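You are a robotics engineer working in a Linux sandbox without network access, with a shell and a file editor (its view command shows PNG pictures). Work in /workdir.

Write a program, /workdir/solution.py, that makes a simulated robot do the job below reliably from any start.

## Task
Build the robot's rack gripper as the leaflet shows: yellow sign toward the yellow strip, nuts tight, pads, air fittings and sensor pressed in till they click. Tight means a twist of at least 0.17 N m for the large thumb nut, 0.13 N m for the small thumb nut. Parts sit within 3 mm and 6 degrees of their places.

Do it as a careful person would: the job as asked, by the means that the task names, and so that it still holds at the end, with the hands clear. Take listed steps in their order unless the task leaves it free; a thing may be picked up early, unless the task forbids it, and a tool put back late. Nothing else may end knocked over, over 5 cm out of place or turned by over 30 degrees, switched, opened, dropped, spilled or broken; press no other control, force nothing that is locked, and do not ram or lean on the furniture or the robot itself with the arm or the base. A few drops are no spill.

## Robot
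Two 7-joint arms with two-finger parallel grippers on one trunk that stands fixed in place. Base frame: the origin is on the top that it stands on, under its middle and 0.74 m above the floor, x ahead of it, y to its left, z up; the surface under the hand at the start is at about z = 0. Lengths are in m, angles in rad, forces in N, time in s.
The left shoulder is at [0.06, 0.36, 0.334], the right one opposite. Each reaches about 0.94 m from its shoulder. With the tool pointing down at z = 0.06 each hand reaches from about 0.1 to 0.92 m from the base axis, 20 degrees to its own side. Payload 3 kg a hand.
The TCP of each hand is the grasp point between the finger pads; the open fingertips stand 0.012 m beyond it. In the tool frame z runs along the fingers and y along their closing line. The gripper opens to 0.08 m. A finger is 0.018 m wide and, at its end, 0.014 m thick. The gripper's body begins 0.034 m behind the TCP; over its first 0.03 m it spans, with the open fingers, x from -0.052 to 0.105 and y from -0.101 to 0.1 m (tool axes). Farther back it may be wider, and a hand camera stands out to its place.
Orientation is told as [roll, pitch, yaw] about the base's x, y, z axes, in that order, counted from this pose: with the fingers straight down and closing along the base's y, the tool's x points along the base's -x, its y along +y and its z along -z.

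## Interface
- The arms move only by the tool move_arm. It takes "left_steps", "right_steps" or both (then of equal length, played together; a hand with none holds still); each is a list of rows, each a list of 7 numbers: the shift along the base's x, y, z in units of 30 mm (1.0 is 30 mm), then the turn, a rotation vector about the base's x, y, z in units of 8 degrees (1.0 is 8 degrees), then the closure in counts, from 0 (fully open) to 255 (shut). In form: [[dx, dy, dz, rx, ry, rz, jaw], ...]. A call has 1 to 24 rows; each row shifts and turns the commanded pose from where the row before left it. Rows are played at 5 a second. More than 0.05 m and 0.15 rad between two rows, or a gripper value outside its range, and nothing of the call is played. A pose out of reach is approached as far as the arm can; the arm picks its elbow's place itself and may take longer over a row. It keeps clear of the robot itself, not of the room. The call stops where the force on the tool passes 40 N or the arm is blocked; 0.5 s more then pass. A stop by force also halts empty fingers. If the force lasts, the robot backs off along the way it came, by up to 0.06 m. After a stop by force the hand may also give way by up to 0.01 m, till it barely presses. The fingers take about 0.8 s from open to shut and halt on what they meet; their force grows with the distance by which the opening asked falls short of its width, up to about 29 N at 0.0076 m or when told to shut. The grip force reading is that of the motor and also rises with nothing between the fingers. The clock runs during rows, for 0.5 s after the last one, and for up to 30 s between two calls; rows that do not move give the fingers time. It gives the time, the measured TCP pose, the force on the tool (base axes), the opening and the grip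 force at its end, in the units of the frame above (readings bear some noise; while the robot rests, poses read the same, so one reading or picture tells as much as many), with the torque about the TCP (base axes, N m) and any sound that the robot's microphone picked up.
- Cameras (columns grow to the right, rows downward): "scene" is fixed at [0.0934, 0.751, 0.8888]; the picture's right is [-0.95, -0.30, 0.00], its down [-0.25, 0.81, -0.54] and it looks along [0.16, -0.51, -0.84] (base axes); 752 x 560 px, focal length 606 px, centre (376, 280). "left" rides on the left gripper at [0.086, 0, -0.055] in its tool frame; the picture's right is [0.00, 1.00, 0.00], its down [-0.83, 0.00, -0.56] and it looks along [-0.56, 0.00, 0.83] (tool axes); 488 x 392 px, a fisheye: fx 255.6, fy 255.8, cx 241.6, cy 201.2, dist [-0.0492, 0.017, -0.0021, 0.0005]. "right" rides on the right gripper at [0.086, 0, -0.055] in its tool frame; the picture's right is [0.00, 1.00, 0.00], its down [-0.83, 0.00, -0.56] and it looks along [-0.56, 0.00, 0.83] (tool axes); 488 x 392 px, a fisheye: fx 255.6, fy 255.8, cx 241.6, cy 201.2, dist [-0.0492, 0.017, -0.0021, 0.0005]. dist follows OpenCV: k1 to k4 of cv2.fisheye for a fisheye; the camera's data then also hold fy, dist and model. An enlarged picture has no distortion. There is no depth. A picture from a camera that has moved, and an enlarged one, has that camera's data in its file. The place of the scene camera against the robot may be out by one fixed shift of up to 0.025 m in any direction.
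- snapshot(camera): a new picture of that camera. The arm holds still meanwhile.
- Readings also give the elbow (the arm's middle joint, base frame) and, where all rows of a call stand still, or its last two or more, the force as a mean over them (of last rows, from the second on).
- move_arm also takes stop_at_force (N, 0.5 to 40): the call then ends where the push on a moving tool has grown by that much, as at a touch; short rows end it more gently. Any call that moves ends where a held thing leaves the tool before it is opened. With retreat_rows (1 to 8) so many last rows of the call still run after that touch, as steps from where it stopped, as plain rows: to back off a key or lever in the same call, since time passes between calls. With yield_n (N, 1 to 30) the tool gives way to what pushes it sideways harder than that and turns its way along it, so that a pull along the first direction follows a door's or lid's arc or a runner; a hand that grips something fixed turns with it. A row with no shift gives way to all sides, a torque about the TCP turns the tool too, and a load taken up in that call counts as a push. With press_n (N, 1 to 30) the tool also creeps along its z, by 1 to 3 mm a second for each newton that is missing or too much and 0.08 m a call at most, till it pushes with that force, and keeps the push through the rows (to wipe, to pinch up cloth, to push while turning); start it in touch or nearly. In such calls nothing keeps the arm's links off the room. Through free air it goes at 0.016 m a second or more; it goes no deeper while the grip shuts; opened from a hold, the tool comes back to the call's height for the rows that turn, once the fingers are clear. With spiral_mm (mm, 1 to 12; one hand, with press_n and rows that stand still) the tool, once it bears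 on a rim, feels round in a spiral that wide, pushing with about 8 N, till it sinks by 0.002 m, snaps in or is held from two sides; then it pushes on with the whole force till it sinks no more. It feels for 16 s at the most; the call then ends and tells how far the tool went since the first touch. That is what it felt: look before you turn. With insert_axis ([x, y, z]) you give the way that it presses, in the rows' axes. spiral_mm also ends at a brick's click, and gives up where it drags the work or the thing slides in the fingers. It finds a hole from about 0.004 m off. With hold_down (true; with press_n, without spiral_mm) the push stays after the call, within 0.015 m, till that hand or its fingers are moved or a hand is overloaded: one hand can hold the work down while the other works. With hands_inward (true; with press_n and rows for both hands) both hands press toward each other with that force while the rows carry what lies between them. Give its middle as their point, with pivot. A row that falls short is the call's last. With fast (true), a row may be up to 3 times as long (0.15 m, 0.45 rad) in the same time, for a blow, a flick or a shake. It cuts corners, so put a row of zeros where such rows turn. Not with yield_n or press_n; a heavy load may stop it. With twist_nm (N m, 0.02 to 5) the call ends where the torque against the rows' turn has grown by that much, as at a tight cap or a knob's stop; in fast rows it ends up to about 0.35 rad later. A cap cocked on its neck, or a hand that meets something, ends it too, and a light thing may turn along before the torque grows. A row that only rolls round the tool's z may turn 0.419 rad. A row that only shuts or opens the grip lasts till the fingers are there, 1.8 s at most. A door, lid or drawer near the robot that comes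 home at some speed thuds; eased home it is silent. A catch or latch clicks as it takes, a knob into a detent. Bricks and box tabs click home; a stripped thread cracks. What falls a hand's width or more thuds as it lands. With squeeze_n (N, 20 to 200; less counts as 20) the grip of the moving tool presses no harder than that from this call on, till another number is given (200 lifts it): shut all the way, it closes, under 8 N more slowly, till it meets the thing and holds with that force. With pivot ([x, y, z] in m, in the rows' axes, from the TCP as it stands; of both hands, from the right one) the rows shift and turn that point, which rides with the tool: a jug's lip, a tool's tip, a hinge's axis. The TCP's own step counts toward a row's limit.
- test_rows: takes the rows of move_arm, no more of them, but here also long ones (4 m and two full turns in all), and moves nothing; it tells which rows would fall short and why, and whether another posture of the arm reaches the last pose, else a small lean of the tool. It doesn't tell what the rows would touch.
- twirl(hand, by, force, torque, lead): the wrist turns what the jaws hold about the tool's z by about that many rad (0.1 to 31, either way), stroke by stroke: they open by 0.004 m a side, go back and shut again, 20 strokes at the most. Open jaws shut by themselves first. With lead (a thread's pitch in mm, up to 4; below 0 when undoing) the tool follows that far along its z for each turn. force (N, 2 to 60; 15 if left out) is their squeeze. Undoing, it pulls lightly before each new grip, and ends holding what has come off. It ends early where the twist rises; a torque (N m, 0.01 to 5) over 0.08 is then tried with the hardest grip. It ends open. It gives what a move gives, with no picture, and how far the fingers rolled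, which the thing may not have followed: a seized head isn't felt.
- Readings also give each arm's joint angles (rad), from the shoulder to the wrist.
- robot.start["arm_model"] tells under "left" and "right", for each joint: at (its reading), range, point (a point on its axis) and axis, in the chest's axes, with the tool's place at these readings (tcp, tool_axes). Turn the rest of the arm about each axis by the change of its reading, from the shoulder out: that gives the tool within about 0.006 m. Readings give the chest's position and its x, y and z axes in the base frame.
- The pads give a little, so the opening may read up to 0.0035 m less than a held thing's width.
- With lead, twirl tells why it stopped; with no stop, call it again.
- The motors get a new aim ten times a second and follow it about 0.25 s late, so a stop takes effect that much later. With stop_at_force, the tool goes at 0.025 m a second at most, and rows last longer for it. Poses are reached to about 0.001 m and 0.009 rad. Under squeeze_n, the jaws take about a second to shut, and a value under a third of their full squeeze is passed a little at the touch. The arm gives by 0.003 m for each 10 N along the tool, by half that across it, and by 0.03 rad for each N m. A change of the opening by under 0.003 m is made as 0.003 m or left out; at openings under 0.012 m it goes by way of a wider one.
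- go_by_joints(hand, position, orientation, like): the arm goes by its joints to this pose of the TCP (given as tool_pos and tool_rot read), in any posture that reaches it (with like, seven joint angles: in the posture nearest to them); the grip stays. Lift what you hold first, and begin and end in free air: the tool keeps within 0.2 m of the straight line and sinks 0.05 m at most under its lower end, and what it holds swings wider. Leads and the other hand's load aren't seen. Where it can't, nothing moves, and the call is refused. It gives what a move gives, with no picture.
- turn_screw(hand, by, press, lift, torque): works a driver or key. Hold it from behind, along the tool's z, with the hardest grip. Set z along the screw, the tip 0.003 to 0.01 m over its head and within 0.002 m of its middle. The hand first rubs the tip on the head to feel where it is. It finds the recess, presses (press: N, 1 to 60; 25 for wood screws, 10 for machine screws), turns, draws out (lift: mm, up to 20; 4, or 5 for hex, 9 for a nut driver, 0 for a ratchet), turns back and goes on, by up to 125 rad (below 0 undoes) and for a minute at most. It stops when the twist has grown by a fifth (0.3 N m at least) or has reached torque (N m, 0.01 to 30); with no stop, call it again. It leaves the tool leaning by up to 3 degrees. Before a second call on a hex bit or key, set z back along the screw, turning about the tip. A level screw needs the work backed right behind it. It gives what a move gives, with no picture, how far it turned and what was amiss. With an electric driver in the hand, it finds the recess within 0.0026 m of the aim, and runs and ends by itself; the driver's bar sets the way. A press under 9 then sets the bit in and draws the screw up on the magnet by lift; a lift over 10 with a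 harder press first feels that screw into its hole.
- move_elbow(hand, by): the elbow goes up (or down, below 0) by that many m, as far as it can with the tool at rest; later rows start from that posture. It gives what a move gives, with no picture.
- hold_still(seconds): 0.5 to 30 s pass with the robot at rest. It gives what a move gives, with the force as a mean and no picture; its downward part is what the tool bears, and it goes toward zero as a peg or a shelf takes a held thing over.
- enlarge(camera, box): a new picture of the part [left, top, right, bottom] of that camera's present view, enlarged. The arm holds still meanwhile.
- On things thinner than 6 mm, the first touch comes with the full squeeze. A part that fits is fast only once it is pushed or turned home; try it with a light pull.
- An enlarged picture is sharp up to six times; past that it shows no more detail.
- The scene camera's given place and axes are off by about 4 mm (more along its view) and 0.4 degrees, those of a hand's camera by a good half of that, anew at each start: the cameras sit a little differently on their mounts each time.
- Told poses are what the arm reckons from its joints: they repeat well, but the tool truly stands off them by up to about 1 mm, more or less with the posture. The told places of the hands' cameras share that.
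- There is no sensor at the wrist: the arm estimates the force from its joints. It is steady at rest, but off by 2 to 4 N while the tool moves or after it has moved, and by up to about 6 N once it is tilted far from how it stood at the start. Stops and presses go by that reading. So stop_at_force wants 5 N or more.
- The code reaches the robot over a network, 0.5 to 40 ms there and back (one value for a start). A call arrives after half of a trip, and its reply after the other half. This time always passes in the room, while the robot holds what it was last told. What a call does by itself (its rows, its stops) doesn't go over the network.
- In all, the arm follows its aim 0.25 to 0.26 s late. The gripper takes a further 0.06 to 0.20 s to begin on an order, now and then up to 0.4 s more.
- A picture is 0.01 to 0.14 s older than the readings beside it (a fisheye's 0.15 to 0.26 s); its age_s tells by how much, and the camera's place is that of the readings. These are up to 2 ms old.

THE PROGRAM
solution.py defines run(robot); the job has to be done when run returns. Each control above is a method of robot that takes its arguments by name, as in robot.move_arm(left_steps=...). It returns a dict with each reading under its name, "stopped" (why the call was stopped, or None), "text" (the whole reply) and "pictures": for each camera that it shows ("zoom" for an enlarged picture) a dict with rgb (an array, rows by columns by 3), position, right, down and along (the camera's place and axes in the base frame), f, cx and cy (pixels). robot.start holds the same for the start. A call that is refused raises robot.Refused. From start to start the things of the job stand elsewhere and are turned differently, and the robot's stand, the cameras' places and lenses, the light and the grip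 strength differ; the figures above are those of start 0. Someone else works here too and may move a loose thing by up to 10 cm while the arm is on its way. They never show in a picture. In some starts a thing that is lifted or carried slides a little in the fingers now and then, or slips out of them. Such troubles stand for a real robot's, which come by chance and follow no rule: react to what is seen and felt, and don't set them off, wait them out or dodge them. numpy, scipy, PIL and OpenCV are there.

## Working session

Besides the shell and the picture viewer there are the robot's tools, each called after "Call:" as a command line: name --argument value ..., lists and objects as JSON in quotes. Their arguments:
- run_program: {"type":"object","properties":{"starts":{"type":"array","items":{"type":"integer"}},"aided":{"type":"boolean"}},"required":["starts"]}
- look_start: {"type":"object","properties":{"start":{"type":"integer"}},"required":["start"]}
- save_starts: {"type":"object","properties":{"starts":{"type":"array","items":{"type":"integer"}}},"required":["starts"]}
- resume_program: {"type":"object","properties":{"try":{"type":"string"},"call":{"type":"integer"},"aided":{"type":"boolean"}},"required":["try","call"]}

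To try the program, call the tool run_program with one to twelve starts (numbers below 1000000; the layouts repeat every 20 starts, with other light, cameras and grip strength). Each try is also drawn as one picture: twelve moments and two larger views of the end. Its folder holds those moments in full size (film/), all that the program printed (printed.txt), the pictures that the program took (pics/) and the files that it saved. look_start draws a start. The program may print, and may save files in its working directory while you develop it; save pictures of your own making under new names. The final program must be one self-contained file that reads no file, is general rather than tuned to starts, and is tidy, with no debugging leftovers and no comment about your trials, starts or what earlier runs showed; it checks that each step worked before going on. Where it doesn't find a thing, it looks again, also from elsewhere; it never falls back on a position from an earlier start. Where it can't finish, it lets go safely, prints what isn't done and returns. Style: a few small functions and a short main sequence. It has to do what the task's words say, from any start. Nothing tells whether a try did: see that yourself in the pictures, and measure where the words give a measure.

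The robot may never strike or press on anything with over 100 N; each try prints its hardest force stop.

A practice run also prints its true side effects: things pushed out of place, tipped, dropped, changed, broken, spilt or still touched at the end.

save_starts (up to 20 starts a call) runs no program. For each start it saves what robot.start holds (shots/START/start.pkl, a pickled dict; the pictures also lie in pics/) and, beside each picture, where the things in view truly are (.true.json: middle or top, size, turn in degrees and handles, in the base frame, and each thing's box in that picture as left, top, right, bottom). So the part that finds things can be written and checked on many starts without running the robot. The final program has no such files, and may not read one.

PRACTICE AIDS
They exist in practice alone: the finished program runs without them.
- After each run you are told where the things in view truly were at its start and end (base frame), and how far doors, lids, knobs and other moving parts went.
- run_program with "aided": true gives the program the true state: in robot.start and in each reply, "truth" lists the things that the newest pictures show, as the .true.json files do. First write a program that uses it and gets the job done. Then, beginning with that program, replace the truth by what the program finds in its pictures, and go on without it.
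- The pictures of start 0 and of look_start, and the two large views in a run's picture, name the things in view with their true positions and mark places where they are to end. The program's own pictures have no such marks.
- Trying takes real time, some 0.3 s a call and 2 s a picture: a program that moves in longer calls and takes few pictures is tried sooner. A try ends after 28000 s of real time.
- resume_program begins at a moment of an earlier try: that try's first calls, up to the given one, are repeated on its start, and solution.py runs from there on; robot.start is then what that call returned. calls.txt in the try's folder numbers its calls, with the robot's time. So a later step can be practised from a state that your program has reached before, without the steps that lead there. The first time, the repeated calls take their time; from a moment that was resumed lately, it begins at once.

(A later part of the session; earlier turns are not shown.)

```bash
cd /workdir && cat src/d_kin.py src/e_vision.py && cat dev/lib1.py dev/models.py
```

```text
# ---------------------------------------------------------------- arm kinematics

DOWN = np.diag([-1.0, 1.0, -1.0])
POST = np.array([0.02, 0.0])


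def angle_about(axis, start, end):
    return np.arctan2(dot(np.cross(start, end), axis), dot(start, end) - dot(start, axis) * dot(end, axis))


def two_angles(first, second, start, end, branch):
    """Angles about two crossing axes, the second applied first, that take one vector to another (nan if none do)."""
    cosine, across = first @ second, np.cross(first, second)
    a = (cosine * dot(start, second) - dot(end, first)) / (cosine ** 2 - 1)
    b = (cosine * dot(end, first) - dot(start, second)) / (cosine ** 2 - 1)
    rest = (dot(start, start) - a * a - b * b - 2 * a * b * cosine) / (across @ across)
    c = branch * np.sqrt(np.where(rest > 0, rest, np.nan))
    middle = a[..., None] * first + b[..., None] * second + c[..., None] * across
    return angle_about(first, middle, end), angle_about(second, start, middle)


class Kinematics:
    """All the postures in which one arm reaches a pose, and how comfortable they are."""

    def __init__(self, model, chest):
        self.rest, self.range = np.array(model["at"]), np.array(model["range"])
        self.points, self.axes = np.array(model["point"]) + chest, unit(np.array(model["axis"]))
        self.tool = pose(np.array(model["tcp"]) + chest, np.array(model["tool_axes"]).T)
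        self.shoulder = self.points[0]

    def joint(self, index, angle):
        skew, angle = np.cross(np.eye(3), self.axes[index]), np.asarray(angle)[..., None, None]
        rotation = np.eye(3) + np.sin(angle) * skew + (1 - np.cos(angle)) * (skew @ skew)
        return pose(self.points[index] - rotation @ self.points[index], rotation)

    def skeleton(self, joints):
        """Upper arm end, elbow, wrist and tool pose at these joint angles."""
        at, marks = np.eye(4), []
        for index in range(7):
            at = at @ self.joint(index, joints[..., index] - self.rest[index])
            if index in (2, 3, 4):
                marks.append(at[..., :3, :3] @ self.points[index] + at[..., :3, 3])
        return (*marks, at @ self.tool)

    def postures(self, goal):
        last = np.linspace(*self.range[6], 80) - self.rest[6]
        chain = goal @ inverse(self.tool) @ self.joint(6, -last)
        wrist, axis = self.points[4], self.axes[3]
        seen = carry(inverse(chain), [self.shoulder])[:, 0] - wrist
        fore, upper = wrist - self.points[3], self.shoulder - self.points[3]
        cosine = (fore @ fore + upper @ upper - dot(seen, seen)) / (2 * norm(fore) * norm(upper))
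        straight = angle_about(axis, fore, upper)
        bend = straight - np.sign(straight) * np.arccos(np.where(abs(cosine) < 1, cosine, np.nan))
        elbow = self.joint(3, bend)
        wanted = carry(inverse(elbow), [self.shoulder])[:, 0] - wrist
        found = []
        for flip in (1, -1):
            fifth, sixth = two_angles(self.axes[4], self.axes[5], seen, wanted, flip)
            rest = (chain @ inverse(elbow @ self.joint(4, fifth) @ self.joint(5, sixth)))[:, :3, :3]
            for over in (1, -1):
                first, second = two_angles(self.axes[0], self.axes[1], self.axes[2], rest @ self.axes[2], over)
                left = inverse(self.joint(0, first) @ self.joint(1, second))[:, :3, :3] @ rest
                third = angle_about(self.axes[2], self.axes[1], left @ self.axes[1])
                found.append(np.stack([first, second, third, bend, fifth, sixth, last], -1))
        middle = self.range.mean(1)
        joints = wrap(np.concatenate(found) + self.rest - middle) + middle
        return joints[self.slack(joints) > 0]

    def slack(self, joints):
        return np.minimum(joints - self.range[:, 0], self.range[:, 1] - joints).min(-1)


# ---------------------------------------------------------------- pictures

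class View:
    """An enlarged picture, the pose of its camera and the things known to stand in the way."""

    def __init__(self, picture, camera, screens=()):
        self.image = cv2.GaussianBlur(picture["rgb"].astype(np.float32), (0, 0), 0.7)
        self.focal, self.centre = picture["f"], np.array([picture["cx"], picture["cy"]])
        self.size = np.array(self.image.shape[1::-1])
        self.camera, self.screens = camera, list(screens)

    @property
    def eye(self):
        return self.camera[:3, 3]

    def project(self, points):
        local = (points - self.eye) @ self.camera[:3, :3]
        depth = np.maximum(local[..., 2:], 1e-3)
        return self.centre + self.focal * local[..., :2] / depth, depth

    def rays(self, pixels):
        plane = (pixels - self.centre) / self.focal
        return np.concatenate([plane, np.ones_like(plane[..., :1])], -1) @ self.camera[:3, :3].T

    def on_level(self, pixels, z):
        rays = self.rays(pixels)
        return self.eye + rays * (z - self.eye[2]) / np.minimum(rays[..., 2:], -1e-3)

    def pixel_size(self, point):
        return float(self.project(point)[1][0]) / self.focal

    def frames(self, points, border=3):
        pixels = self.project(points)[0]
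        return ((pixels > border) & (pixels < self.size - 1 - border)).all(-1)

    def sees(self, points):
        clear = self.frames(points)
        for shape, at, margin in self.screens:
            back = inverse(at)
            middle, rays = carry(at, shape.middle) - self.eye, unit(points - self.eye)
            near = clear & (norm(np.cross(rays, middle)) < shape.radius + 2 * MM)
            if near.any():
                clear[near] = ~shape.hides(carry(back, points[near]), carry(back, self.eye), margin)
        return clear

    def colours(self, pixels):
        pixels = pixels.astype(np.float32)
        return cv2.remap(self.image, pixels[..., 0], pixels[..., 1], cv2.INTER_LINEAR, borderMode=cv2.BORDER_REPLICATE)

    def find_edges(self, points, tangents, reach):
        """Looks across each projected edge point: pixel normals, offsets of the edges found, and their strength."""
        pixels = self.project(points)[0]
        along = self.project(points + 1e-4 * tangents)[0] - pixels
        along = unit(along)
        normals = along[:, ::-1] * (1, -1)
        steps = np.arange(-int(reach) - 3, int(reach) + 4)
        lines = pixels[:, None] + steps[:, None] * normals[:, None]
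        profile = sum(self.colours(lines + shift * along[:, None]) for shift in (-2, 0, 2)) / 3
        slope = norm(profile[:, 2:] - profile[:, :-2])
        contrast = slope[:, 1:-1] / (profile[:, 2:-2].mean(-1) + 40)
        peak = (slope[:, 1:-1] >= slope[:, 2:]) & (slope[:, 1:-1] >= slope[:, :-2])
        strength = peak * contrast ** 2 / (contrast ** 2 + 0.09 ** 2)
        best = (strength * np.exp(-0.7 * (steps[2:-2] / reach) ** 2)).argmax(1)
        rows = np.arange(len(best))
        before, top, after = (slope[rows, best + k] for k in range(3))
        offset = steps[best + 2] + np.clip((after - before) / np.maximum(2 * (2 * top - before - after), 1e-6), -1, 1)
        return normals, offset, strength[rows, best]


def visible_edges(shape, at, view):
    drawn = shape.edges_from(carry(inverse(at), view.eye))
    drawn = drawn[view.sees(carry(at, shape.edge[drawn]))]
    points, tangents = carry(at, shape.edge[drawn]), shape.tangent[drawn] @ at[:3, :3].T
    return points, tangents, shape.length[drawn] * norm(np.cross(tangents, unit(points - view.eye)))


def edge_equations(shape, at, view, reach, pivot):
    """Weighted equations for the small shift and turn about the pivot that lay the shape's edges on the picture's."""
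    points, tangents, lengths = visible_edges(shape, at, view)
    if not len(points):
        return np.zeros((0, 6)), np.zeros(0)
    pixel = view.pixel_size(carry(at, shape.middle))
    reach = np.clip(reach / pixel, 1.5, 40)
    normals, offset, strength = view.find_edges(points, tangents, reach)
    pixels, depth = view.project(points)
    slant = -dot(normals, pixels - view.centre)[:, None] / view.focal
    pull = (np.hstack([normals, slant]) * view.focal / depth) @ view.camera[:3, :3].T
    weight = np.sqrt(strength * lengths / (8 * MM) / (1 + (2.5 * offset / reach) ** 2) ** 2)
    weight = weight / np.hypot(0.4, 0.1 * MM / pixel)
    return np.hstack([pull, np.cross(points - pivot, pull)]) * weight[:, None], offset * weight


def nudged(at, step, pivot):
    rotation = turn(step[3:])
    return pose(pivot + step[:3] - rotation @ pivot, rotation) @ at


def fit(shape, at, views, reach=3 * MM, doubt=None, rounds=9):
    """Refines a pose. doubt: how far it may be off, along and about the base's axes, or that as an information matrix."""
    doubt = np.array((0.02,) * 3 + (0.5,) * 3 if doubt is None else doubt)
    prior, start = np.diag(doubt ** -2.0) if doubt.ndim == 1 else doubt, at
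    for reach in np.geomspace(reach, 0.35 * MM, rounds):
        pivot = carry(at, shape.middle)
        rows, values = map(np.concatenate, zip(*[edge_equations(shape, at, view, reach, pivot) for view in views]))
        back = np.concatenate([carry(start, shape.middle) - pivot, turn_between(at, start)])
        at = nudged(at, np.linalg.solve(rows.T @ rows + prior, rows.T @ values + prior @ back), pivot)
    return at


def edge_support(shape, at, view):
    """The length of the edges in sight, and how much of it the picture bears out."""
    points, tangents, lengths = visible_edges(shape, at, view)
    if not len(points):
        return 0.0, 0.0
    reach = max(1.5, 0.5 * MM / view.pixel_size(carry(at, shape.middle)))
    _, offset, strength = view.find_edges(points, tangents, reach)
    return lengths.sum(), (lengths * strength * np.exp(-0.7 * (offset / reach) ** 2)).sum()

import pickle
def eul(R): return [float(v) for v in Rotation.from_matrix(R@DOWN.T).as_euler('xyz')]
CAM=pose([0.086,0,-0.055],Rotation.from_matrix(np.array([[0,1,0],[-.827,0,-.562],[-.562,0,.827]]).T).as_matrix())
class B:
    def __init__(s,robot):
        s.robot=robot; s.r=robot.start; s.jaw={'left':0,'right':0}; s.log=[]
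        s.K={h:Kinematics(robot.start['arm_model'][h],np.array(robot.start['chest position'])) for h in HANDS}
    def pose(s,h): return pose(s.r[h+'_tool_pos'], Rotation.from_euler('xyz',s.r[h+'_tool_rot']).as_matrix()@DOWN)
    def goto(s,h,G,step=0.045,ang=0.14,quiet=False,**kw):
        A=s.pose(h); d=G[:3,3]-A[:3,3]; w=turn_between(A,G)
        n=int(max(1,np.ceil(norm(d)/step),np.ceil(norm(w)/ang)))
        row=[*(d/n/0.03),*(w/n/(8*DEG)),s.jaw[h]]
        while n>0:
            s.r=s.robot.move_arm(**{h+'_steps':[list(map(float,row))]*min(n,24)},**kw); n-=24
            if s.r['stopped']: print('STOP',s.r['stopped']); break
        A=s.pose(h)
        if not quiet: print('goto',h,np.round(G[:3,3],4),'err',np.round((A-G)[:3,3]*1000,1),np.round(turn_between(G,A),4),s.r[h+'_force'],s.r['time_s'])
    def jump(s,h,G):
        K=s.K[h]; q=K.postures(G)
        if not len(q): print('no ik'); return False
        u,e,w,T=K.skeleton(q); i=np.argmax(np.minimum(K.slack(q),0.3)+e[:,2]-0.05*abs(q[:,2])-0.05*abs(q[:,4]))
        try: s.r=s.robot.go_by_joints(hand=h,position=[float(v) for v in G[:3,3]],orientation=eul(G[:3,:3]),like=[float(v) for v in q[i]])
        except s.robot.Refused as ex: print('refused',ex); return False
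        print('jump',h,np.round(G[:3,3],3),np.round(q[i],2),s.r[h+'_joint angles'],s.r['time_s'],s.r['stopped']); return True
    def grip(s,h,j,**kw):
        s.jaw[h]=j; s.r=s.robot.move_arm(**{h+'_steps':[[0,0,0,0,0,0,j]]},**kw)
        print('grip',j,s.r[h+'_finger_gap'],s.r[h+'_grip_force'])
    def zoom(s,cam,P,z=3,tag=''):
        W,H=488,392
        q=carry(inverse(s.pose(cam)@CAM),P)
        r=np.hypot(q[0],q[1]); t=np.arctan2(r,q[2]); td=t*(1-0.0492*t**2+0.017*t**4-0.0021*t**6+0.0005*t**8)
        u=241.6+255.6*td*q[0]/r; v=201.2+255.8*td*q[1]/r
        time.sleep(0.3)
        r=s.robot.enlarge(camera=cam,box=[float(u-W/2/z),float(v-W/2/z),float(u+W/2/z),float(v+W/2/z)])
        pic=r['pictures']['zoom']
        s.log.append(dict(tag=tag,cam=cam,pic=pic,r={k:v for k,v in s.r.items() if k!='pictures'},truth=r.get('truth'),P=P))
        return pic
    def viewpose(s,P,yaw,dist=0.16,lean=34):
        R=turn(Z*yaw*DEG)@turn(Y*(34.2-lean)*DEG)@DOWN
        return pose(np.array(P)-R@(CAM[:3,3]+dist*CAM[:3,2]),R)
    def save(s): pickle.dump(s.log,open('log.pkl','wb'))
# parametrised models for measuring
def plate(p):
    solids=[('grey',block((-p.bx,p.bx),(-p.by0,p.by1),(0,p.bz),p.bb)),('metal',lathe([(p.R,p.bz),(p.R,p.dz-p.dc),(p.R-p.dc,p.dz)],sides=64))]
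    outl=[(1,oblong((-p.sx,p.sx),(-p.sy0,-p.sy1),p.bz))]
    for c,at in (('green',(-p.ax,p.ay)),('red',(p.ax,p.ay)),('orange',(p.ax,-p.ay))):
        solids.append((c,lathe([(p.sr,p.dz),(p.sr,p.sz)],at))); outl.append((1,circle(p.hr,p.sz,at)))
    for s in (-1,1): solids.append(('metal',lathe([(p.tr,p.dz),(p.tr,p.tz-p.tc),(p.tr-p.tc,p.tz)],(s*p.tx,0),16)))
    return solids,outl,2.0
plate.p=dict(bx=88,by0=94,by1=88,bz=6,bb=1.5,R=80,dz=22,dc=1,sx=76,sy0=92,sy1=84,ax=47,ay=47.5,sr=8.5,sz=32,hr=3.3,tr=3,tz=51,tc=1,tx=59)
plate.fix=['bb','dc','tc']
def adapter(p):
    return [('blue',block((-p.a,p.a),(-p.b,p.b),(0,p.h),p.bb))],[(1,circle(p.hr,p.h,(s*p.hx,0))) for s in (-1,1)],1.5
adapter.p=dict(a=73,b=25,h=8,bb=0,hr=3.5,hx=58.5); adapter.fix=['bb']
def body(p):
    solids=[('grey',block((-p.a,p.a),(-p.b,p.b),(0,p.h),p.bb)),('metal',block((-p.fa,p.fa),(-p.fb,p.fb),(0,p.fh)))]
    outl=[(1,circle(p.hr,p.fh,(s*p.hx,0))) for s in (-1,1)]+[(1,oblong((p.yx0,p.yx1),(-p.yy0,-p.yy1),p.h))]
    for s in (-1,1):
        solids+=[('metal',block((-p.ja,p.ja),sorted((s*p.j0,s*p.j1)),(p.h,p.jh))),
          ('metal',lathe([(p.tr,p.jh),(p.tr,p.tz-p.tc),(p.tr-p.tc,p.tz)],(0,s*p.ty),16)),
          ('metal',lathe([(p.pr,p.jh),(p.pr,p.pz-p.tc),(p.pr-p.tc,p.pz)],(0,s*p.py),16))]
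    return solids,outl,1.5
body.p=dict(a=21,b=50,h=34,bb=2,fa=70,fb=20,fh=6,hr=3.5,hx=58.5,yx0=12,yx1=19,yy0=44,yy1=12,ja=11,j0=12,j1=50,jh=40,tr=2.5,tz=59,tc=0.8,ty=20,pr=2,pz=46,py=35); body.fix=['bb','tc']
def finger(p):
    up=np.vstack([block((-p.a,p.a),(p.u,p.e),(0,p.k)),oblong((-p.a+p.tx,p.a-p.tx),(p.u+p.ty,p.e-p.ty),p.h)])
    return [('metal',block((-p.a,p.a),(-p.b,p.e),(0,p.f))),('metal',up)],[(1,circle(p.r1,p.f,(0,-p.y1))),(1,circle(p.r2,p.f,(0,p.y2)))],1.0
finger.p=dict(a=10,u=17,e=23,k=44,tx=1,ty=1,h=47,b=23,f=7,r1=3,y1=15,r2=2.4,y2=0); finger.fix=['b']
def nut(p):
    return [('c',lathe([(p.br,0),(p.br,p.bz)])),('c',lathe([(p.R-p.c,p.bz),(p.R,p.bz+p.c),(p.R,p.h-p.c),(p.R-p.c,p.h)]))],[(1,circle(p.hr,p.h)),(-1,circle(p.hr,0))],1.0
def large(p): return nut(p)
def small(p): return nut(p)
large.p=dict(br=7.5,bz=6,R=12,c=1,h=18,hr=3); large.fix=['c']
small.p=dict(br=6,bz=5,R=9.5,c=1,h=16,hr=2.5); small.fix=['c']
def pad(p):
    return [('red',np.vstack([block((-p.a,p.a),(-p.b,p.b),(0,p.h),p.bb)]))],[(-1,oblong((-p.sa,p.sa),(-p.sb,p.sb),0))],1.0
pad.p=dict(a=13.5,b=6.5,h=20,bb=0,sa=10.3,sb=3.3); pad.fix=['bb']
def fitting(p):
    return [('brass',lathe([(p.tr-p.tc,0),(p.tr,p.tk),(p.tr,p.z1)],sides=24)),('metal',lathe([(p.hr,p.z1),(p.hr,p.z2)],sides=6)),
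       ('c',lathe([(p.r,p.z2),(p.r,p.z3)])),('c',lathe([(p.R,p.z3),(p.R,p.h)]))],[],1.0
fitting.p=dict(tr=3,tc=1,tk=1.5,z1=9,hr=7.2,z2=17,r=6.3,z3=29,R=6.8,h=35); fitting.fix=['tk']
def sensor(p):
    return [('metal',lathe([(p.r,9),(p.r,p.z2)])),('orange',lathe([(p.R,p.z2),(p.R,p.h-p.c),(p.R-p.c,p.h)]))],[],1.0
sensor.p=dict(r=6,z2=41,R=6.3,h=55,c=1); sensor.fix=['h']
plate.p.update(bx=88,by0=94,by1=88,bz=8.1,R=80,dz=24.3,sx=75.3,sy0=92.3,sy1=83.2,ax=46,ay=47,sr=8.5,sz=34.3,hr=3.3,tz=51,tx=58)
def board(p):
    return [('grey',block((-p.a,p.a),(-p.b,p.b),(0,p.h),p.bb)),('black',block((-p.x0,p.x1),(p.y0,p.y1),(p.h,p.rh)))],[(1,oblong((-p.lx0,-p.lx1),(-p.ly0,-p.ly1),p.h))]+[(1,circle(p.hr,p.rh,(x,p.hy))) for x in (p.h1,p.h2)],3.0
board.p=dict(a=110,b=115,h=11,bb=2,x0=82,x1=82,y0=79,y1=105,rh=24,lx0=102,lx1=18,ly0=110,ly1=98,hr=4,hy=92,h1=0,h2=-60); board.fix=['bb']
```

```bash
cd /workdir && ls start0/pics shots/0 shots/0/pics runs/* | head -80; cat dev/dims.py | head -80; cat dev/mt.py dev/ml.py
```

```text
runs/002_start1:
pics

runs/003_start12:
calls.txt
film
film.png
pics
printed.txt
solution.py

runs/004_start12:
calls.txt
film
film.png
log.pkl
pics
printed.txt
solution.py

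runs/005_start12:
calls.txt
film
film.png
log.pkl
pics
printed.txt
solution.py

runs/006_start4:
calls.txt
film
film.png
log.pkl
pics
printed.txt
solution.py

shots/0:
pics
start.pkl

shots/0/pics:
000_left.json
000_left.png
000_left.true.json
000_right.json
000_right.png
000_right.true.json
000_scene.json
000_scene.png
000_scene.true.json

start0/pics:
000_left.json
000_left.png
000_right.json
000_right.png
000_scene.json
000_scene.png
import sys,pickle,types
exec(''.join(open('src/'+f).read() for f in ('a_base.py','b_shape.py','e_vision.py'))+open('dev/models.py').read())
from scipy.spatial import cKDTree
np.set_printoptions(precision=2,suppress=True,linewidth=170)
DOWN=np.diag([-1.,1,-1])
def toolpose(l): h=l['cam']; return pose(l['r'][h+'_tool_pos'], Rotation.from_euler('xyz',l['r'][h+'_tool_rot']).as_matrix()@DOWN)
def campose(p): return pose(p['position'],Rotation.from_matrix(np.array([p['right'],p['down'],p['along']]).T).as_matrix())
def mk(model,p): s,o,sp=model(types.SimpleNamespace(**p)); return Shape(s,o,sp)
def mkview(l,C=np.eye(4)): T=toolpose(l); return View(l['pic'],T@C@inverse(T)@campose(l['pic']))
def draw(items,out='dev/a.png',cols=3,sc=1.0):
    ims=[]
    for shape,at,v in items:
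        im=np.clip(v.image[:,:,::-1]*1.3,0,255).astype(np.uint8); im=cv2.resize(im,None,fx=sc,fy=sc)
        for p in v.project(visible_edges(shape,at,v)[0])[0]: cv2.circle(im,tuple(np.round(((p+.5)*sc-.5)*16).astype(int)),10,(255,0,255),-1,cv2.LINE_AA,4)
        ims.append(im)
    while len(ims)%cols: ims.append(ims[0]*0)
    cv2.imwrite(out,np.vstack([np.hstack(ims[i:i+cols]) for i in range(0,len(ims),cols)]))
def measure(model,groups,reaches=(2,1.5,1,.7,.5,.4,.35),camfree=0.3):
    """groups: list of [pose, [views]]; each view has a free image-plane shift (camfree mm)"""
    p=dict(model.p); names=[k for k in p if k not in model.fix]
    for reach in reaches:
        S=mk(model,p); alt=[mk(model,{**p,k:p[k]+0.05}) for k in names]
        nv=sum(len(g[1]) for g in groups); N=len(names)+6*len(groups)+3*nv
        A=[];b=[];vi=0
        for gi,(at,views) in enumerate(groups):
            for v in views:
                pts,tan,ln=visible_edges(S,at,v); 
                if len(pts):
                    pix=v.pixel_size(carry(at,S.middle)); r=max(1.5,reach*MM/pix)
                    n,off,st=v.find_edges(pts,tan,r); px,dep=v.project(pts)
                    w=np.sqrt(st*ln/(4*MM)/(1+(2.5*off/r)**2)**2)/0.5
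                    pull=(np.hstack([n,-dot(n,px-v.centre)[:,None]/v.focal])*v.focal/dep)@v.camera[:3,:3].T
                    J=np.zeros((len(pts),N)); piv=carry(at,S.middle)
                    loc=carry(inverse(at),pts); tl=tan@at[:3,:3]
                    for k,Sk in enumerate(alt):
                        best=None
                        d,j=cKDTree(Sk.edge).query(loc,8)
                        dd=Sk.edge[j]-loc[:,None]; dd-=dot(dd,Sk.tangent[j])[...,None]*Sk.tangent[j]
                        cost=norm(dd)+(abs(dot(Sk.tangent[j],tl[:,None]))<0.995)*1.0; m=cost.argmin(1); ii=np.arange(len(m))
                        dv=dd[ii,m]*(cost[ii,m]<0.1*MM)[:,None]
                        J[:,k]=dot(pull,dv@at[:3,:3].T)/0.05
                    o=len(names)+6*gi; J[:,o:o+6]=np.hstack([pull,np.cross(pts-piv,pull)])
                    o=len(names)+6*len(groups)+3*vi; J[:,o:o+3]=-pull
                    A.append(J*w[:,None]); b.append(off*w)
                vi+=1
        A=np.vstack(A); b=np.concatenate(b)
        pr=np.r_[[1.5]*len(names),[.02,.02,.02,.3,.3,.3]*len(groups),[camfree*MM]*(3*nv)]**-2.
        H=A.T@A+np.diag(pr); g=A.T@b
        allv=[v for g_ in groups for v in g_[1]]
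        for v in allv: v.__dict__.setdefault('sh',np.zeros(3))
        g[-3*nv:]-=np.concatenate([v.sh for v in allv])*pr[-3*nv:]
        x=np.linalg.solve(H,g); sd=np.sqrt(np.diag(np.linalg.inv(H)))
        for k,nm in enumerate(names): p[nm]+=x[k]
        for gi,g_ in enumerate(groups): o=len(names)+6*gi; g_[0]=nudged(g_[0],x[o:o+6],carry(g_[0],S.middle))
        for k,v in enumerate(allv): d=x[N-3*nv+3*k:][:3]; v.sh=v.sh+d; v.camera=shifted(v.camera,d)
    print(model.__name__,' '.join(f'{k}={p[k]:.2f}({sd[i]:.2f})' for i,k in enumerate(names)))
    for g_ in groups: print('  pose',g_[0][:3,3]*1000,Rotation.from_matrix(g_[0][:3,:3]).as_euler('xyz',degrees=True))
    model.p=p; return mk(model,p)
def handeye(S,at,ls,rounds=3):
    C=np.eye(4); each=[at]*len(ls)
    for it in range(rounds):
        each=[fit(S,at,[mkview(l,C)],4*MM if it==0 else 1.5*MM,doubt=[.005]*3+[.02]*3) for l in ls]
        from scipy.optimize import least_squares
        raw=[inverse(toolpose(l)@C)@e for l,e in zip(ls,each)]
        def res(x):
            Cx=pose(x[:3],turn(x[3:6])); A=nudged(at,x[6:],at[:3,3]); out=[]
            for l,r in zip(ls,raw):
                E=toolpose(l)@Cx@r; out+=[(E-A)[:3,3]*1000,turn_between(A,E)*100]
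            return np.concatenate(out)
        s=least_squares(res,np.zeros(12)); C=pose(s.x[:3],turn(s.x[3:6])); at=nudged(at,s.x[6:],at[:3,3])
    print('C',s.x[:3]*1000,s.x[3:6]/DEG,'plate',at[:3,3]*1000,Rotation.from_matrix(at[:3,:3]).as_euler('xyz',degrees=True)); print(s.fun.reshape(-1,6))
    return C,at
import sys,cv2,numpy as np
# mt.py out cols scale files...
out,cols,sc=sys.argv[1],int(sys.argv[2]),float(sys.argv[3])
ims=[cv2.imread(f) for f in sys.argv[4:]]
ims=[cv2.resize(i,None,fx=sc,fy=sc,interpolation=cv2.INTER_AREA if sc<1 else cv2.INTER_CUBIC) for i in ims]
h=max(i.shape[0] for i in ims); w=max(i.shape[1] for i in ims)
rows=(len(ims)+cols-1)//cols
M=np.zeros((h*rows,w*cols,3),np.uint8)
for k,i in enumerate(ims):
    M[k//cols*h:k//cols*h+i.shape[0],k%cols*w:k%cols*w+i.shape[1]]=i
    cv2.putText(M,sys.argv[4+k].split('/')[-1][:-4],(k%cols*w+3,k//cols*h+14),0,0.45,(255,0,255),1)
cv2.imwrite(out,M)
import sys,cv2,numpy as np,pickle
# ml.py log cols scale idx...
L=pickle.load(open(sys.argv[1],'rb')); cols,sc=int(sys.argv[2]),float(sys.argv[3]); ids=[int(a) for a in sys.argv[4:]]
w=int(488*sc); M=np.zeros(((len(ids)+cols-1)//cols*w,cols*w,3),np.uint8)
    im=cv2.resize(L[i]['pic']['rgb'][:,:,::-1],None,fx=sc,fy=sc,interpolation=cv2.INTER_AREA)[:w,:w].copy()
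    cv2.putText(im,str(i),(3,14),0,0.5,(255,0,255),1)
    M[k//cols*w:k//cols*w+im.shape[0],k%cols*w:k%cols*w+im.shape[1]]=im
cv2.imwrite('dev/a.png',M)
```

View /workdir/start0/pics/000_scene.png

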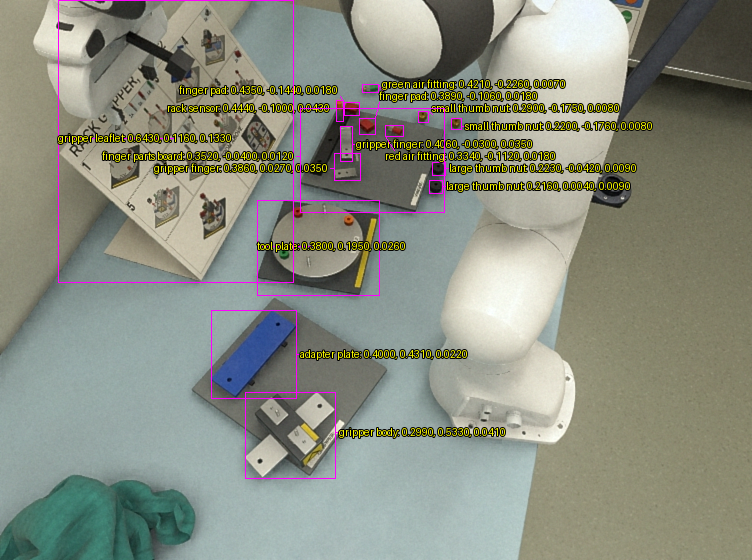

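```bash
cd /workdir && cat dev/tk.py; python3 - <<'E'
import json,glob
for s in range(20):
    T={}
    for f in glob.glob(f'shots/{s}/pics/*.true.json'):
        d=json.load(open(f))
        th=d if isinstance(d,list) else d.get('things',d)
        for t in th: T[(t['name'],tuple(t['centre']))]=t
    if s==0: print(list(T.values())[0])
    ab={'tool plate':'PL','adapter plate':'AD','gripper body':'BO','gripper finger':'FI','large thumb nut':'LN','small thumb nut':'SN','finger pad':'PA','green air fitting':'GF','red air fitting':'RF','rack sensor':'SE','gripper leaflet':'LE','finger parts board':'FB','gripper body board':'BB'}
    print(s,' '.join(f"{ab[k[0]]}({t['centre'][0]*1000:.0f},{t['centre'][1]*1000:.0f},{t['centre'][2]*1000:.0f}|{t.get('yaw',0):.0f},{t.get('tilt',0):.0f})" for k,t in sorted(T.items())))
E
```

```text
exec(open('src/a_base.py').read()+open('src/d_kin.py').read())
import pickle
np.set_printoptions(precision=2,suppress=True,linewidth=150)
d=pickle.load(open('shots/12/start.pkl','rb'))
for h in HANDS:
    K=Kinematics(d['arm_model'][h],np.array(d['chest position']))
    for p in [(0.36,0.2,0.1),(0.209,0.395,0.05),(0.257,0.501,0.05),(0.14,-0.015,0.02),(0.165,-0.276,0.02)]:
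        g=pose(p,DOWN); t=time.time(); q=K.postures(g); t=time.time()-t
        if len(q):
            u,e,w,T=K.skeleton(q); i=np.argmax(np.minimum(K.slack(q),0.3)+e[:,2])
            print(h,p,len(q),round(t,4),abs(T-g).max().round(4),q[i],K.slack(q)[i].round(2),e[i],w[i])
        else: print(h,p,'none')
for s in range(0,20,4):
    d=pickle.load(open(f'shots/{s}/start.pkl','rb')); print(d['chest position'],d['arm_model']['left']['point'][0],d['arm_model']['right']['point'][0])
{'name': 'tool plate', 'centre': [0.38, 0.195, 0.026], 'size': [0.176, 0.182, 0.051], 'yaw': -83.0, 'tilt': 0, 'foot_top_z': [0.0, 0.051], 'box': [103, -77, 287, 38]}
0 AD(400,431,22|-107,0) PA(389,-106,18|-30,90) PA(435,-144,18|179,90) FB(352,-40,12|-90,0) GF(421,-226,7|132,91) BO(299,533,41|-117,0) FI(386,27,35|116,0) FI(406,-30,35|-159,0) LE(643,116,133|-91,0) LN(216,4,9|10,0) LN(223,-42,9|169,0) SE(444,-100,43|-90,0) RF(334,-112,18|168,91) SN(220,-176,8|-134,0) SN(290,-175,8|178,0) PL(380,195,26|-83,0)
1 AD(412,407,22|-88,0) PA(398,-171,18|-146,90) PA(431,17,18|112,90) GF(526,-186,7|-21,92) BO(248,410,41|-171,0) BB(342,405,9|-88,0) FI(360,14,35|154,0) FI(399,-85,35|-14,0) LE(652,151,133|-89,0) LN(189,-7,9|-84,180) LN(298,34,9|159,0) SE(444,-150,43|-90,0) RF(422,-216,7|-106,91) SN(202,-179,8|-140,0) SN(314,-131,19|-115,0) PL(367,160,26|-86,0)
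2 AD(435,474,22|-77,0) PA(406,-98,18|32,90) PA(443,-160,13|33,111) FB(352,-40,12|-90,0) GF(363,14,18|-170,91) BO(312,503,41|-159,0) FI(397,-38,35|-171,0) FI(512,36,10|-148,90) LE(644,239,133|-89,0) LN(185,47,9|-75,0) LN(320,-51,20|167,0) SE(444,-100,43|-90,0) RF(373,-206,7|-89,92) SN(196,-66,8|66,0) SN(264,-196,9|43,90) PL(307,194,26|-83,0)
3 AD(395,385,22|-93,0) PA(311,-49,18|18,90) PA(392,-214,10|16,180) FB(311,-85,12|-89,0) GF(294,-127,18|139,91) BO(272,484,41|139,0) FI(287,52,22|-81,56) FI(395,13,35|89,0) LE(577,117,133|-94,0) LN(229,6,20|-31,0) SE(404,-144,43|-89,0) RF(360,-62,18|-64,91) SN(216,-183,19|-176,0) PL(322,153,26|-90,0)
4 AD(418,465,22|-96,0) PA(373,-26,18|17,90) PA(455,86,10|-170,180) FB(352,-40,12|-90,0) GF(402,-217,7|80,92) BO(267,535,41|107,0) FI(366,55,35|-93,0) FI(395,-106,35|94,0) LE(630,122,133|-80,0) LN(199,159,9|36,0) LN(299,-3,20|93,0) SE(444,-100,43|-90,0) RF(421,-2,18|105,91) SN(213,-93,8|22,0) SN(249,-192,8|-22,180) PL(330,191,26|90,0)
5 AD(417,425,22|-96,0) PA(369,88,10|-171,180) PA(387,-35,18|-25,90) GF(397,-75,18|-122,91) BO(288,428,41|-173,0) BB(348,433,9|-96,0) FI(360,15,35|-19,0) FI(397,-179,24|8,0) LE(634,140,133|-79,0) LN(195,-38,9|166,0) LN(205,5,9|-179,0) SE(444,-100,43|-90,0) RF(413,15,18|134,91) SN(178,-98,8|92,0) SN(324,-160,9|-131,60) PL(348,204,26|-81,0)
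6 AD(408,431,22|-91,0) PA(389,86,12|58,90) PA(490,-49,10|75,180) FB(352,-40,12|-90,0) GF(359,-86,18|-176,91) BO(257,501,41|159,0) FI(385,-18,35|12,0) FI(449,-137,35|-95,0) LE(665,200,133|-94,0) LN(210,45,11|84,90) LN(214,143,9|-87,0) SE(444,-100,43|-90,0) RF(418,-12,18|74,91) SN(215,-135,8|-114,0) SN(259,-113,19|-18,0) PL(332,200,26|-90,0)
7 AD(427,428,22|-96,0) PA(366,-137,18|-46,90) PA(404,-97,18|-1,90) GF(378,24,18|97,91) BO(284,462,41|-96,0) BB(357,435,9|-96,0) FI(408,-26,35|-44,0) FI(409,-188,10|77,90) LE(652,218,133|-83,0) LN(244,-24,20|123,0) SE(444,-100,43|-90,0) RF(440,93,7|-106,91) SN(269,-73,19|71,0) PL(384,204,26|-84,0)
8 AD(372,330,22|-90,0) PA(345,-18,7|-3,90) PA(391,-21,14|-150,115) FB(302,-140,12|-90,0) GF(430,-177,7|106,91) BO(231,365,41|-84,0) FI(301,-164,35|-149,0) FI(354,-170,35|148,0) LE(583,98,133|-98,0) LN(150,2,9|-26,0) LN(274,-48,20|43,0) SE(394,-200,43|-90,0) RF(344,-241,18|-163,91) SN(129,-187,8|-69,0) SN(237,-276,9|0,90) PL(331,110,26|-82,0)
9 AD(425,474,22|-82,0) PA(397,-119,18|-4,90) PA(411,-92,18|174,90) FB(365,-37,12|-90,0) GF(370,-66,18|-69,91) BO(291,471,41|14,0) FI(377,67,35|-131,0) FI(402,11,35|117,0) LE(646,184,133|-87,0) LN(186,121,9|76,0) LN(254,-14,20|-25,0) SE(457,-97,43|-90,0) RF(481,-157,7|-169,91) SN(197,-119,8|-121,0) SN(265,-106,19|47,0) PL(345,198,26|-92,0)
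10 AD(416,440,22|-88,0) PA(377,-132,18|-38,90) PA(407,92,10|-131,180) FB(352,-40,12|-90,0) GF(482,7,7|4,92) BO(283,492,41|-18,0) FI(355,-20,35|-90,0) FI(355,35,35|-90,0) LE(656,261,133|-85,0) LN(214,-37,9|129,0) LN(292,66,20|-23,0) SE(444,-100,43|-90,0) RF(477,42,11|-44,106) SN(218,-182,9|76,90) SN(316,-122,19|38,0) PL(281,195,26|90,0)
11 AD(410,342,22|-103,0) PA(389,-210,18|-18,90) PA(418,-113,18|85,90) FB(352,-140,12|-90,0) GF(485,-78,7|-17,92) BO(257,367,41|153,0) FI(355,-120,35|-90,0) FI(355,-65,35|-90,0) LE(643,66,133|-90,0) LN(196,11,9|-141,0) LN(297,-13,11|-39,90) SE(444,-200,43|-90,0) RF(421,-276,7|-27,91) SN(252,-168,19|-177,0) SN(301,-279,8|-126,0) PL(415,91,26|81,0)
12 AD(414,426,22|-95,0) PA(354,-143,18|0,90) PA(442,-165,12|-128,79) GF(344,-17,18|-70,91) BO(256,465,41|122,0) BB(344,432,9|-95,0) FI(357,-68,35|-27,0) FI(394,38,35|-153,0) LE(641,103,133|-89,0) LN(208,23,9|175,0) LN(221,67,9|-127,0) SE(444,-100,43|-90,0) RF(414,-36,18|60,91) SN(223,-141,8|-158,0) SN(243,-94,19|162,0) PL(369,202,26|-3,0)
13 AD(448,464,22|-86,0) PA(329,-126,18|14,90) PA(414,59,18|-41,90) FB(352,-40,12|-90,0) GF(476,-153,7|-60,91) BO(299,469,41|-71,0) FI(407,-137,35|-90,0) FI(411,-6,35|152,0) LE(634,269,133|-85,0) LN(244,5,20|-30,0) LN(261,50,20|-172,0) SE(444,-100,43|-90,0) RF(326,-189,7|-74,91) SN(212,-91,8|-48,0) SN(251,-108,19|87,0) PL(359,209,26|-85,0)
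14 AD(366,307,22|-83,0) PA(356,-271,18|79,90) PA(427,-302,11|-97,52) GF(350,-206,18|-151,92) BO(212,312,41|42,0) FI(305,-170,35|-90,0) FI(331,-127,35|117,0) LE(614,-70,133|-91,0) LN(140,-15,9|-13,0) LN(277,-134,20|81,0) SE(394,-250,43|-90,0) RF(331,-64,7|111,91) SN(165,-276,9|93,90) SN(264,-258,19|89,0) PL(319,54,26|-5,0)
15 AD(435,358,22|-80,0) PA(342,-260,13|-137,72) PA(410,-116,18|69,90) FB(352,-140,12|-90,0) GF(474,-259,7|-129,91) BO(265,415,41|63,0) FI(353,-113,35|52,0) FI(458,-25,35|139,0) LE(661,61,133|-96,0) LN(197,-45,9|157,0) LN(221,-134,9|111,0) SE(444,-200,43|-90,0) RF(394,-265,10|-123,63) SN(183,-250,8|-152,0) SN(214,-190,8|-33,0) PL(302,99,26|169,0)
16 AD(420,435,22|-93,0) PA(330,-125,18|-90,90) PA(396,-67,18|-26,90) GF(405,4,18|-166,91) BO(262,499,41|144,0) BB(351,438,9|-93,0) FI(355,35,35|-90,0) FI(420,73,35|178,0) LE(673,197,133|-89,0) LN(188,92,9|-171,0) LN(256,27,20|154,0) SE(444,-100,43|-90,0) RF(486,-30,7|-20,91) SN(242,-80,19|65,0) SN(294,-207,9|142,60) PL(323,209,26|-94,0)
17 AD(420,436,22|-91,0) PA(344,-67,21|-3,0) PA(359,-161,10|-22,180) GF(418,-211,7|-90,92) BO(255,430,41|71,0) BB(350,437,9|-91,0) FI(368,103,32|14,55) FI(385,-22,35|74,0) LE(648,251,133|-96,0) LN(214,27,11|69,90) LN(287,94,11|172,90) SE(434,-99,43|-93,0) RF(504,23,7|175,92) SN(252,-152,8|-29,0) SN(302,-67,19|86,0) PL(350,209,26|-89,0)
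18 AD(377,380,22|-86,0) PA(302,-69,18|-94,90) PA(413,-210,13|-39,109) FB(302,-90,12|-90,0) GF(346,-103,18|0,91) BO(209,395,41|-129,0) FI(301,-251,10|-129,90) FI(340,11,35|60,0) LE(604,183,133|-83,0) LN(152,27,9|-145,0) LN(155,76,9|-15,0) SE(394,-150,43|-90,0) RF(368,-182,18|74,91) SN(229,-222,8|21,0) SN(257,-164,19|130,0) PL(286,154,26|-86,0)
19 AD(415,360,22|-83,0) PA(383,-230,18|-149,90) PA(400,-174,18|-178,90) FB(352,-140,12|-90,0) GF(391,-79,18|-13,91) BO(240,330,41|-119,0) FI(333,-177,35|39,0) FI(390,-40,35|-109,0) LE(633,153,133|-86,0) LN(207,54,9|17,0) LN(299,-87,20|92,0) SE(444,-200,43|-90,0) RF(455,-19,7|83,92) SN(188,-208,8|-110,0) SN(211,-186,9|92,90) PL(363,103,26|-96,0)
```

```bash
cd /workdir && python3 dev/ml.py runs/006_start4/log.pkl 5 0.62 0 3 18 20 23 25 27 30 33 36 39 42 45 48 51 54 57 60 63 66 69 70 71 72 && python3 -c "
import pickle
L=pickle.load(open('runs/006_start4/log.pkl','rb'))
print([(i,l['tag']) for i,l in enumerate(L)])
print({k:v for k,v in L[5]['r'].items() if k!='truth'})"
```

```text
[(0, 'plate'), (1, 'plate'), (2, 'plate'), (3, 'plate'), (4, 'plate'), (5, 'plate'), (6, 'platez'), (7, 'platez'), (8, 'platez'), (9, 'platez'), (10, 'platez'), (11, 'platez'), (12, 'platez'), (13, 'platez'), (14, 'platez'), (15, 'platez'), (16, 'platez'), (17, 'platez'), (18, 'body'), (19, 'body'), (20, 'body'), (21, 'body'), (22, 'body'), (23, 'adapter'), (24, 'adapter'), (25, 'adapter'), (26, 'adapter'), (27, 'gripper finger'), (28, 'gripper finger'), (29, 'large thumb nut'), (30, 'large thumb nut'), (31, 'small thumb nut'), (32, 'small thumb nut'), (33, 'finger pad'), (34, 'finger pad'), (35, 'green air fitting'), (36, 'red air fitting'), (37, 'rack sensor'), (38, 'board'), (39, 'gripper finger'), (40, 'gripper finger'), (41, 'large thumb nut'), (42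, 'large thumb nut'), (43, 'small thumb nut'), (44, 'small thumb nut'), (45, 'finger pad'), (46, 'finger pad'), (47, 'red air fitting'), (48, 'rack sensor'), (49, 'board'), (50, 'gripper finger'), (51, 'gripper finger'), (52, 'large thumb nut'), (53, 'small thumb nut'), (54, 'small thumb nut'), (55, 'finger pad'), (56, 'finger pad'), (57, 'green air fitting'), (58, 'red air fitting'), (59, 'rack sensor'), (60, 'board'), (61, 'gripper finger'), (62, 'gripper finger'), (63, 'large thumb nut'), (64, 'large thumb nut'), (65, 'small thumb nut'), (66, 'small thumb nut'), (67, 'finger pad'), (68, 'finger pad'), (69, 'green air fitting'), (70, 'red air fitting'), (71, 'rack sensor'), (72, 'board')]
{'stopped': None, 'text': "time_s: 39.5\nleft_tool_pos: [0.3699, 0.1907, 0.1721]\nleft_tool_rot: [-0.004, 0.604, -0.009]\nleft_force: [-1.0, 0.2, 0.5]\nleft_wrist_torque: [0.48, 0.06, 0.31]\nleft_finger_gap: 0.0799\nleft_grip_force: 0.0\nleft_joint angles: [0.354, 0.023, 0.038, 2.473, 0.232, 1.222, 0.241]\nleft_elbow: [0.1429, 0.326, 0.648]\nright_tool_pos: [0.351, -0.4502, 0.3306]\nright_tool_rot: [0.0, 0.0, 0.0]\nright_force: [0.3, -1.1, -0.8]\nright_wrist_torque: [0.29, -0.02, -0.03]\nright_finger_gap: 0.0799\nright_grip_force: 0.0\nright_joint angles: [-0.094, -0.812, -0.19, 2.773, -0.148, 1.175, -0.168]\nright_elbow: [-0.1139, -0.3588, 0.61]\nleft joints allow a turn about the tool's z of: [3.84, -1.745]\nchest position: [-0.0, -0.0, 0.334]\nchest axes: [[1.0, 0.0, 0.0], [0.0, 1.0, 0.0], [0.0, 0.0, 1.0]]", 'time_s': 39.5, 'left_tool_pos': [0.3699, 0.1907, 0.1721], 'left_tool_rot': [-0.004, 0.604, -0.009], 'left_force': [-1.0, 0.2, 0.5], 'left_wrist_torque': [0.48, 0.06, 0.31], 'left_finger_gap': 0.0799, 'left_grip_force': 0.0, 'left_joint angles': [0.354, 0.023, 0.038, 2.473, 0.232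, 1.222, 0.241], 'left_elbow': [0.1429, 0.326, 0.648], 'right_tool_pos': [0.351, -0.4502, 0.3306], 'right_tool_rot': [0.0, 0.0, 0.0], 'right_force': [0.3, -1.1, -0.8], 'right_wrist_torque': [0.29, -0.02, -0.03], 'right_finger_gap': 0.0799, 'right_grip_force': 0.0, 'right_joint angles': [-0.094, -0.812, -0.19, 2.773, -0.148, 1.175, -0.168], 'right_elbow': [-0.1139, -0.3588, 0.61], "left joints allow a turn about the tool's z of": [3.84, -1.745], 'chest position': [-0.0, -0.0, 0.334], 'chest axes': [[1.0, 0.0, 0.0], [0.0, 1.0, 0.0], [0.0, 0.0, 1.0]]}
```

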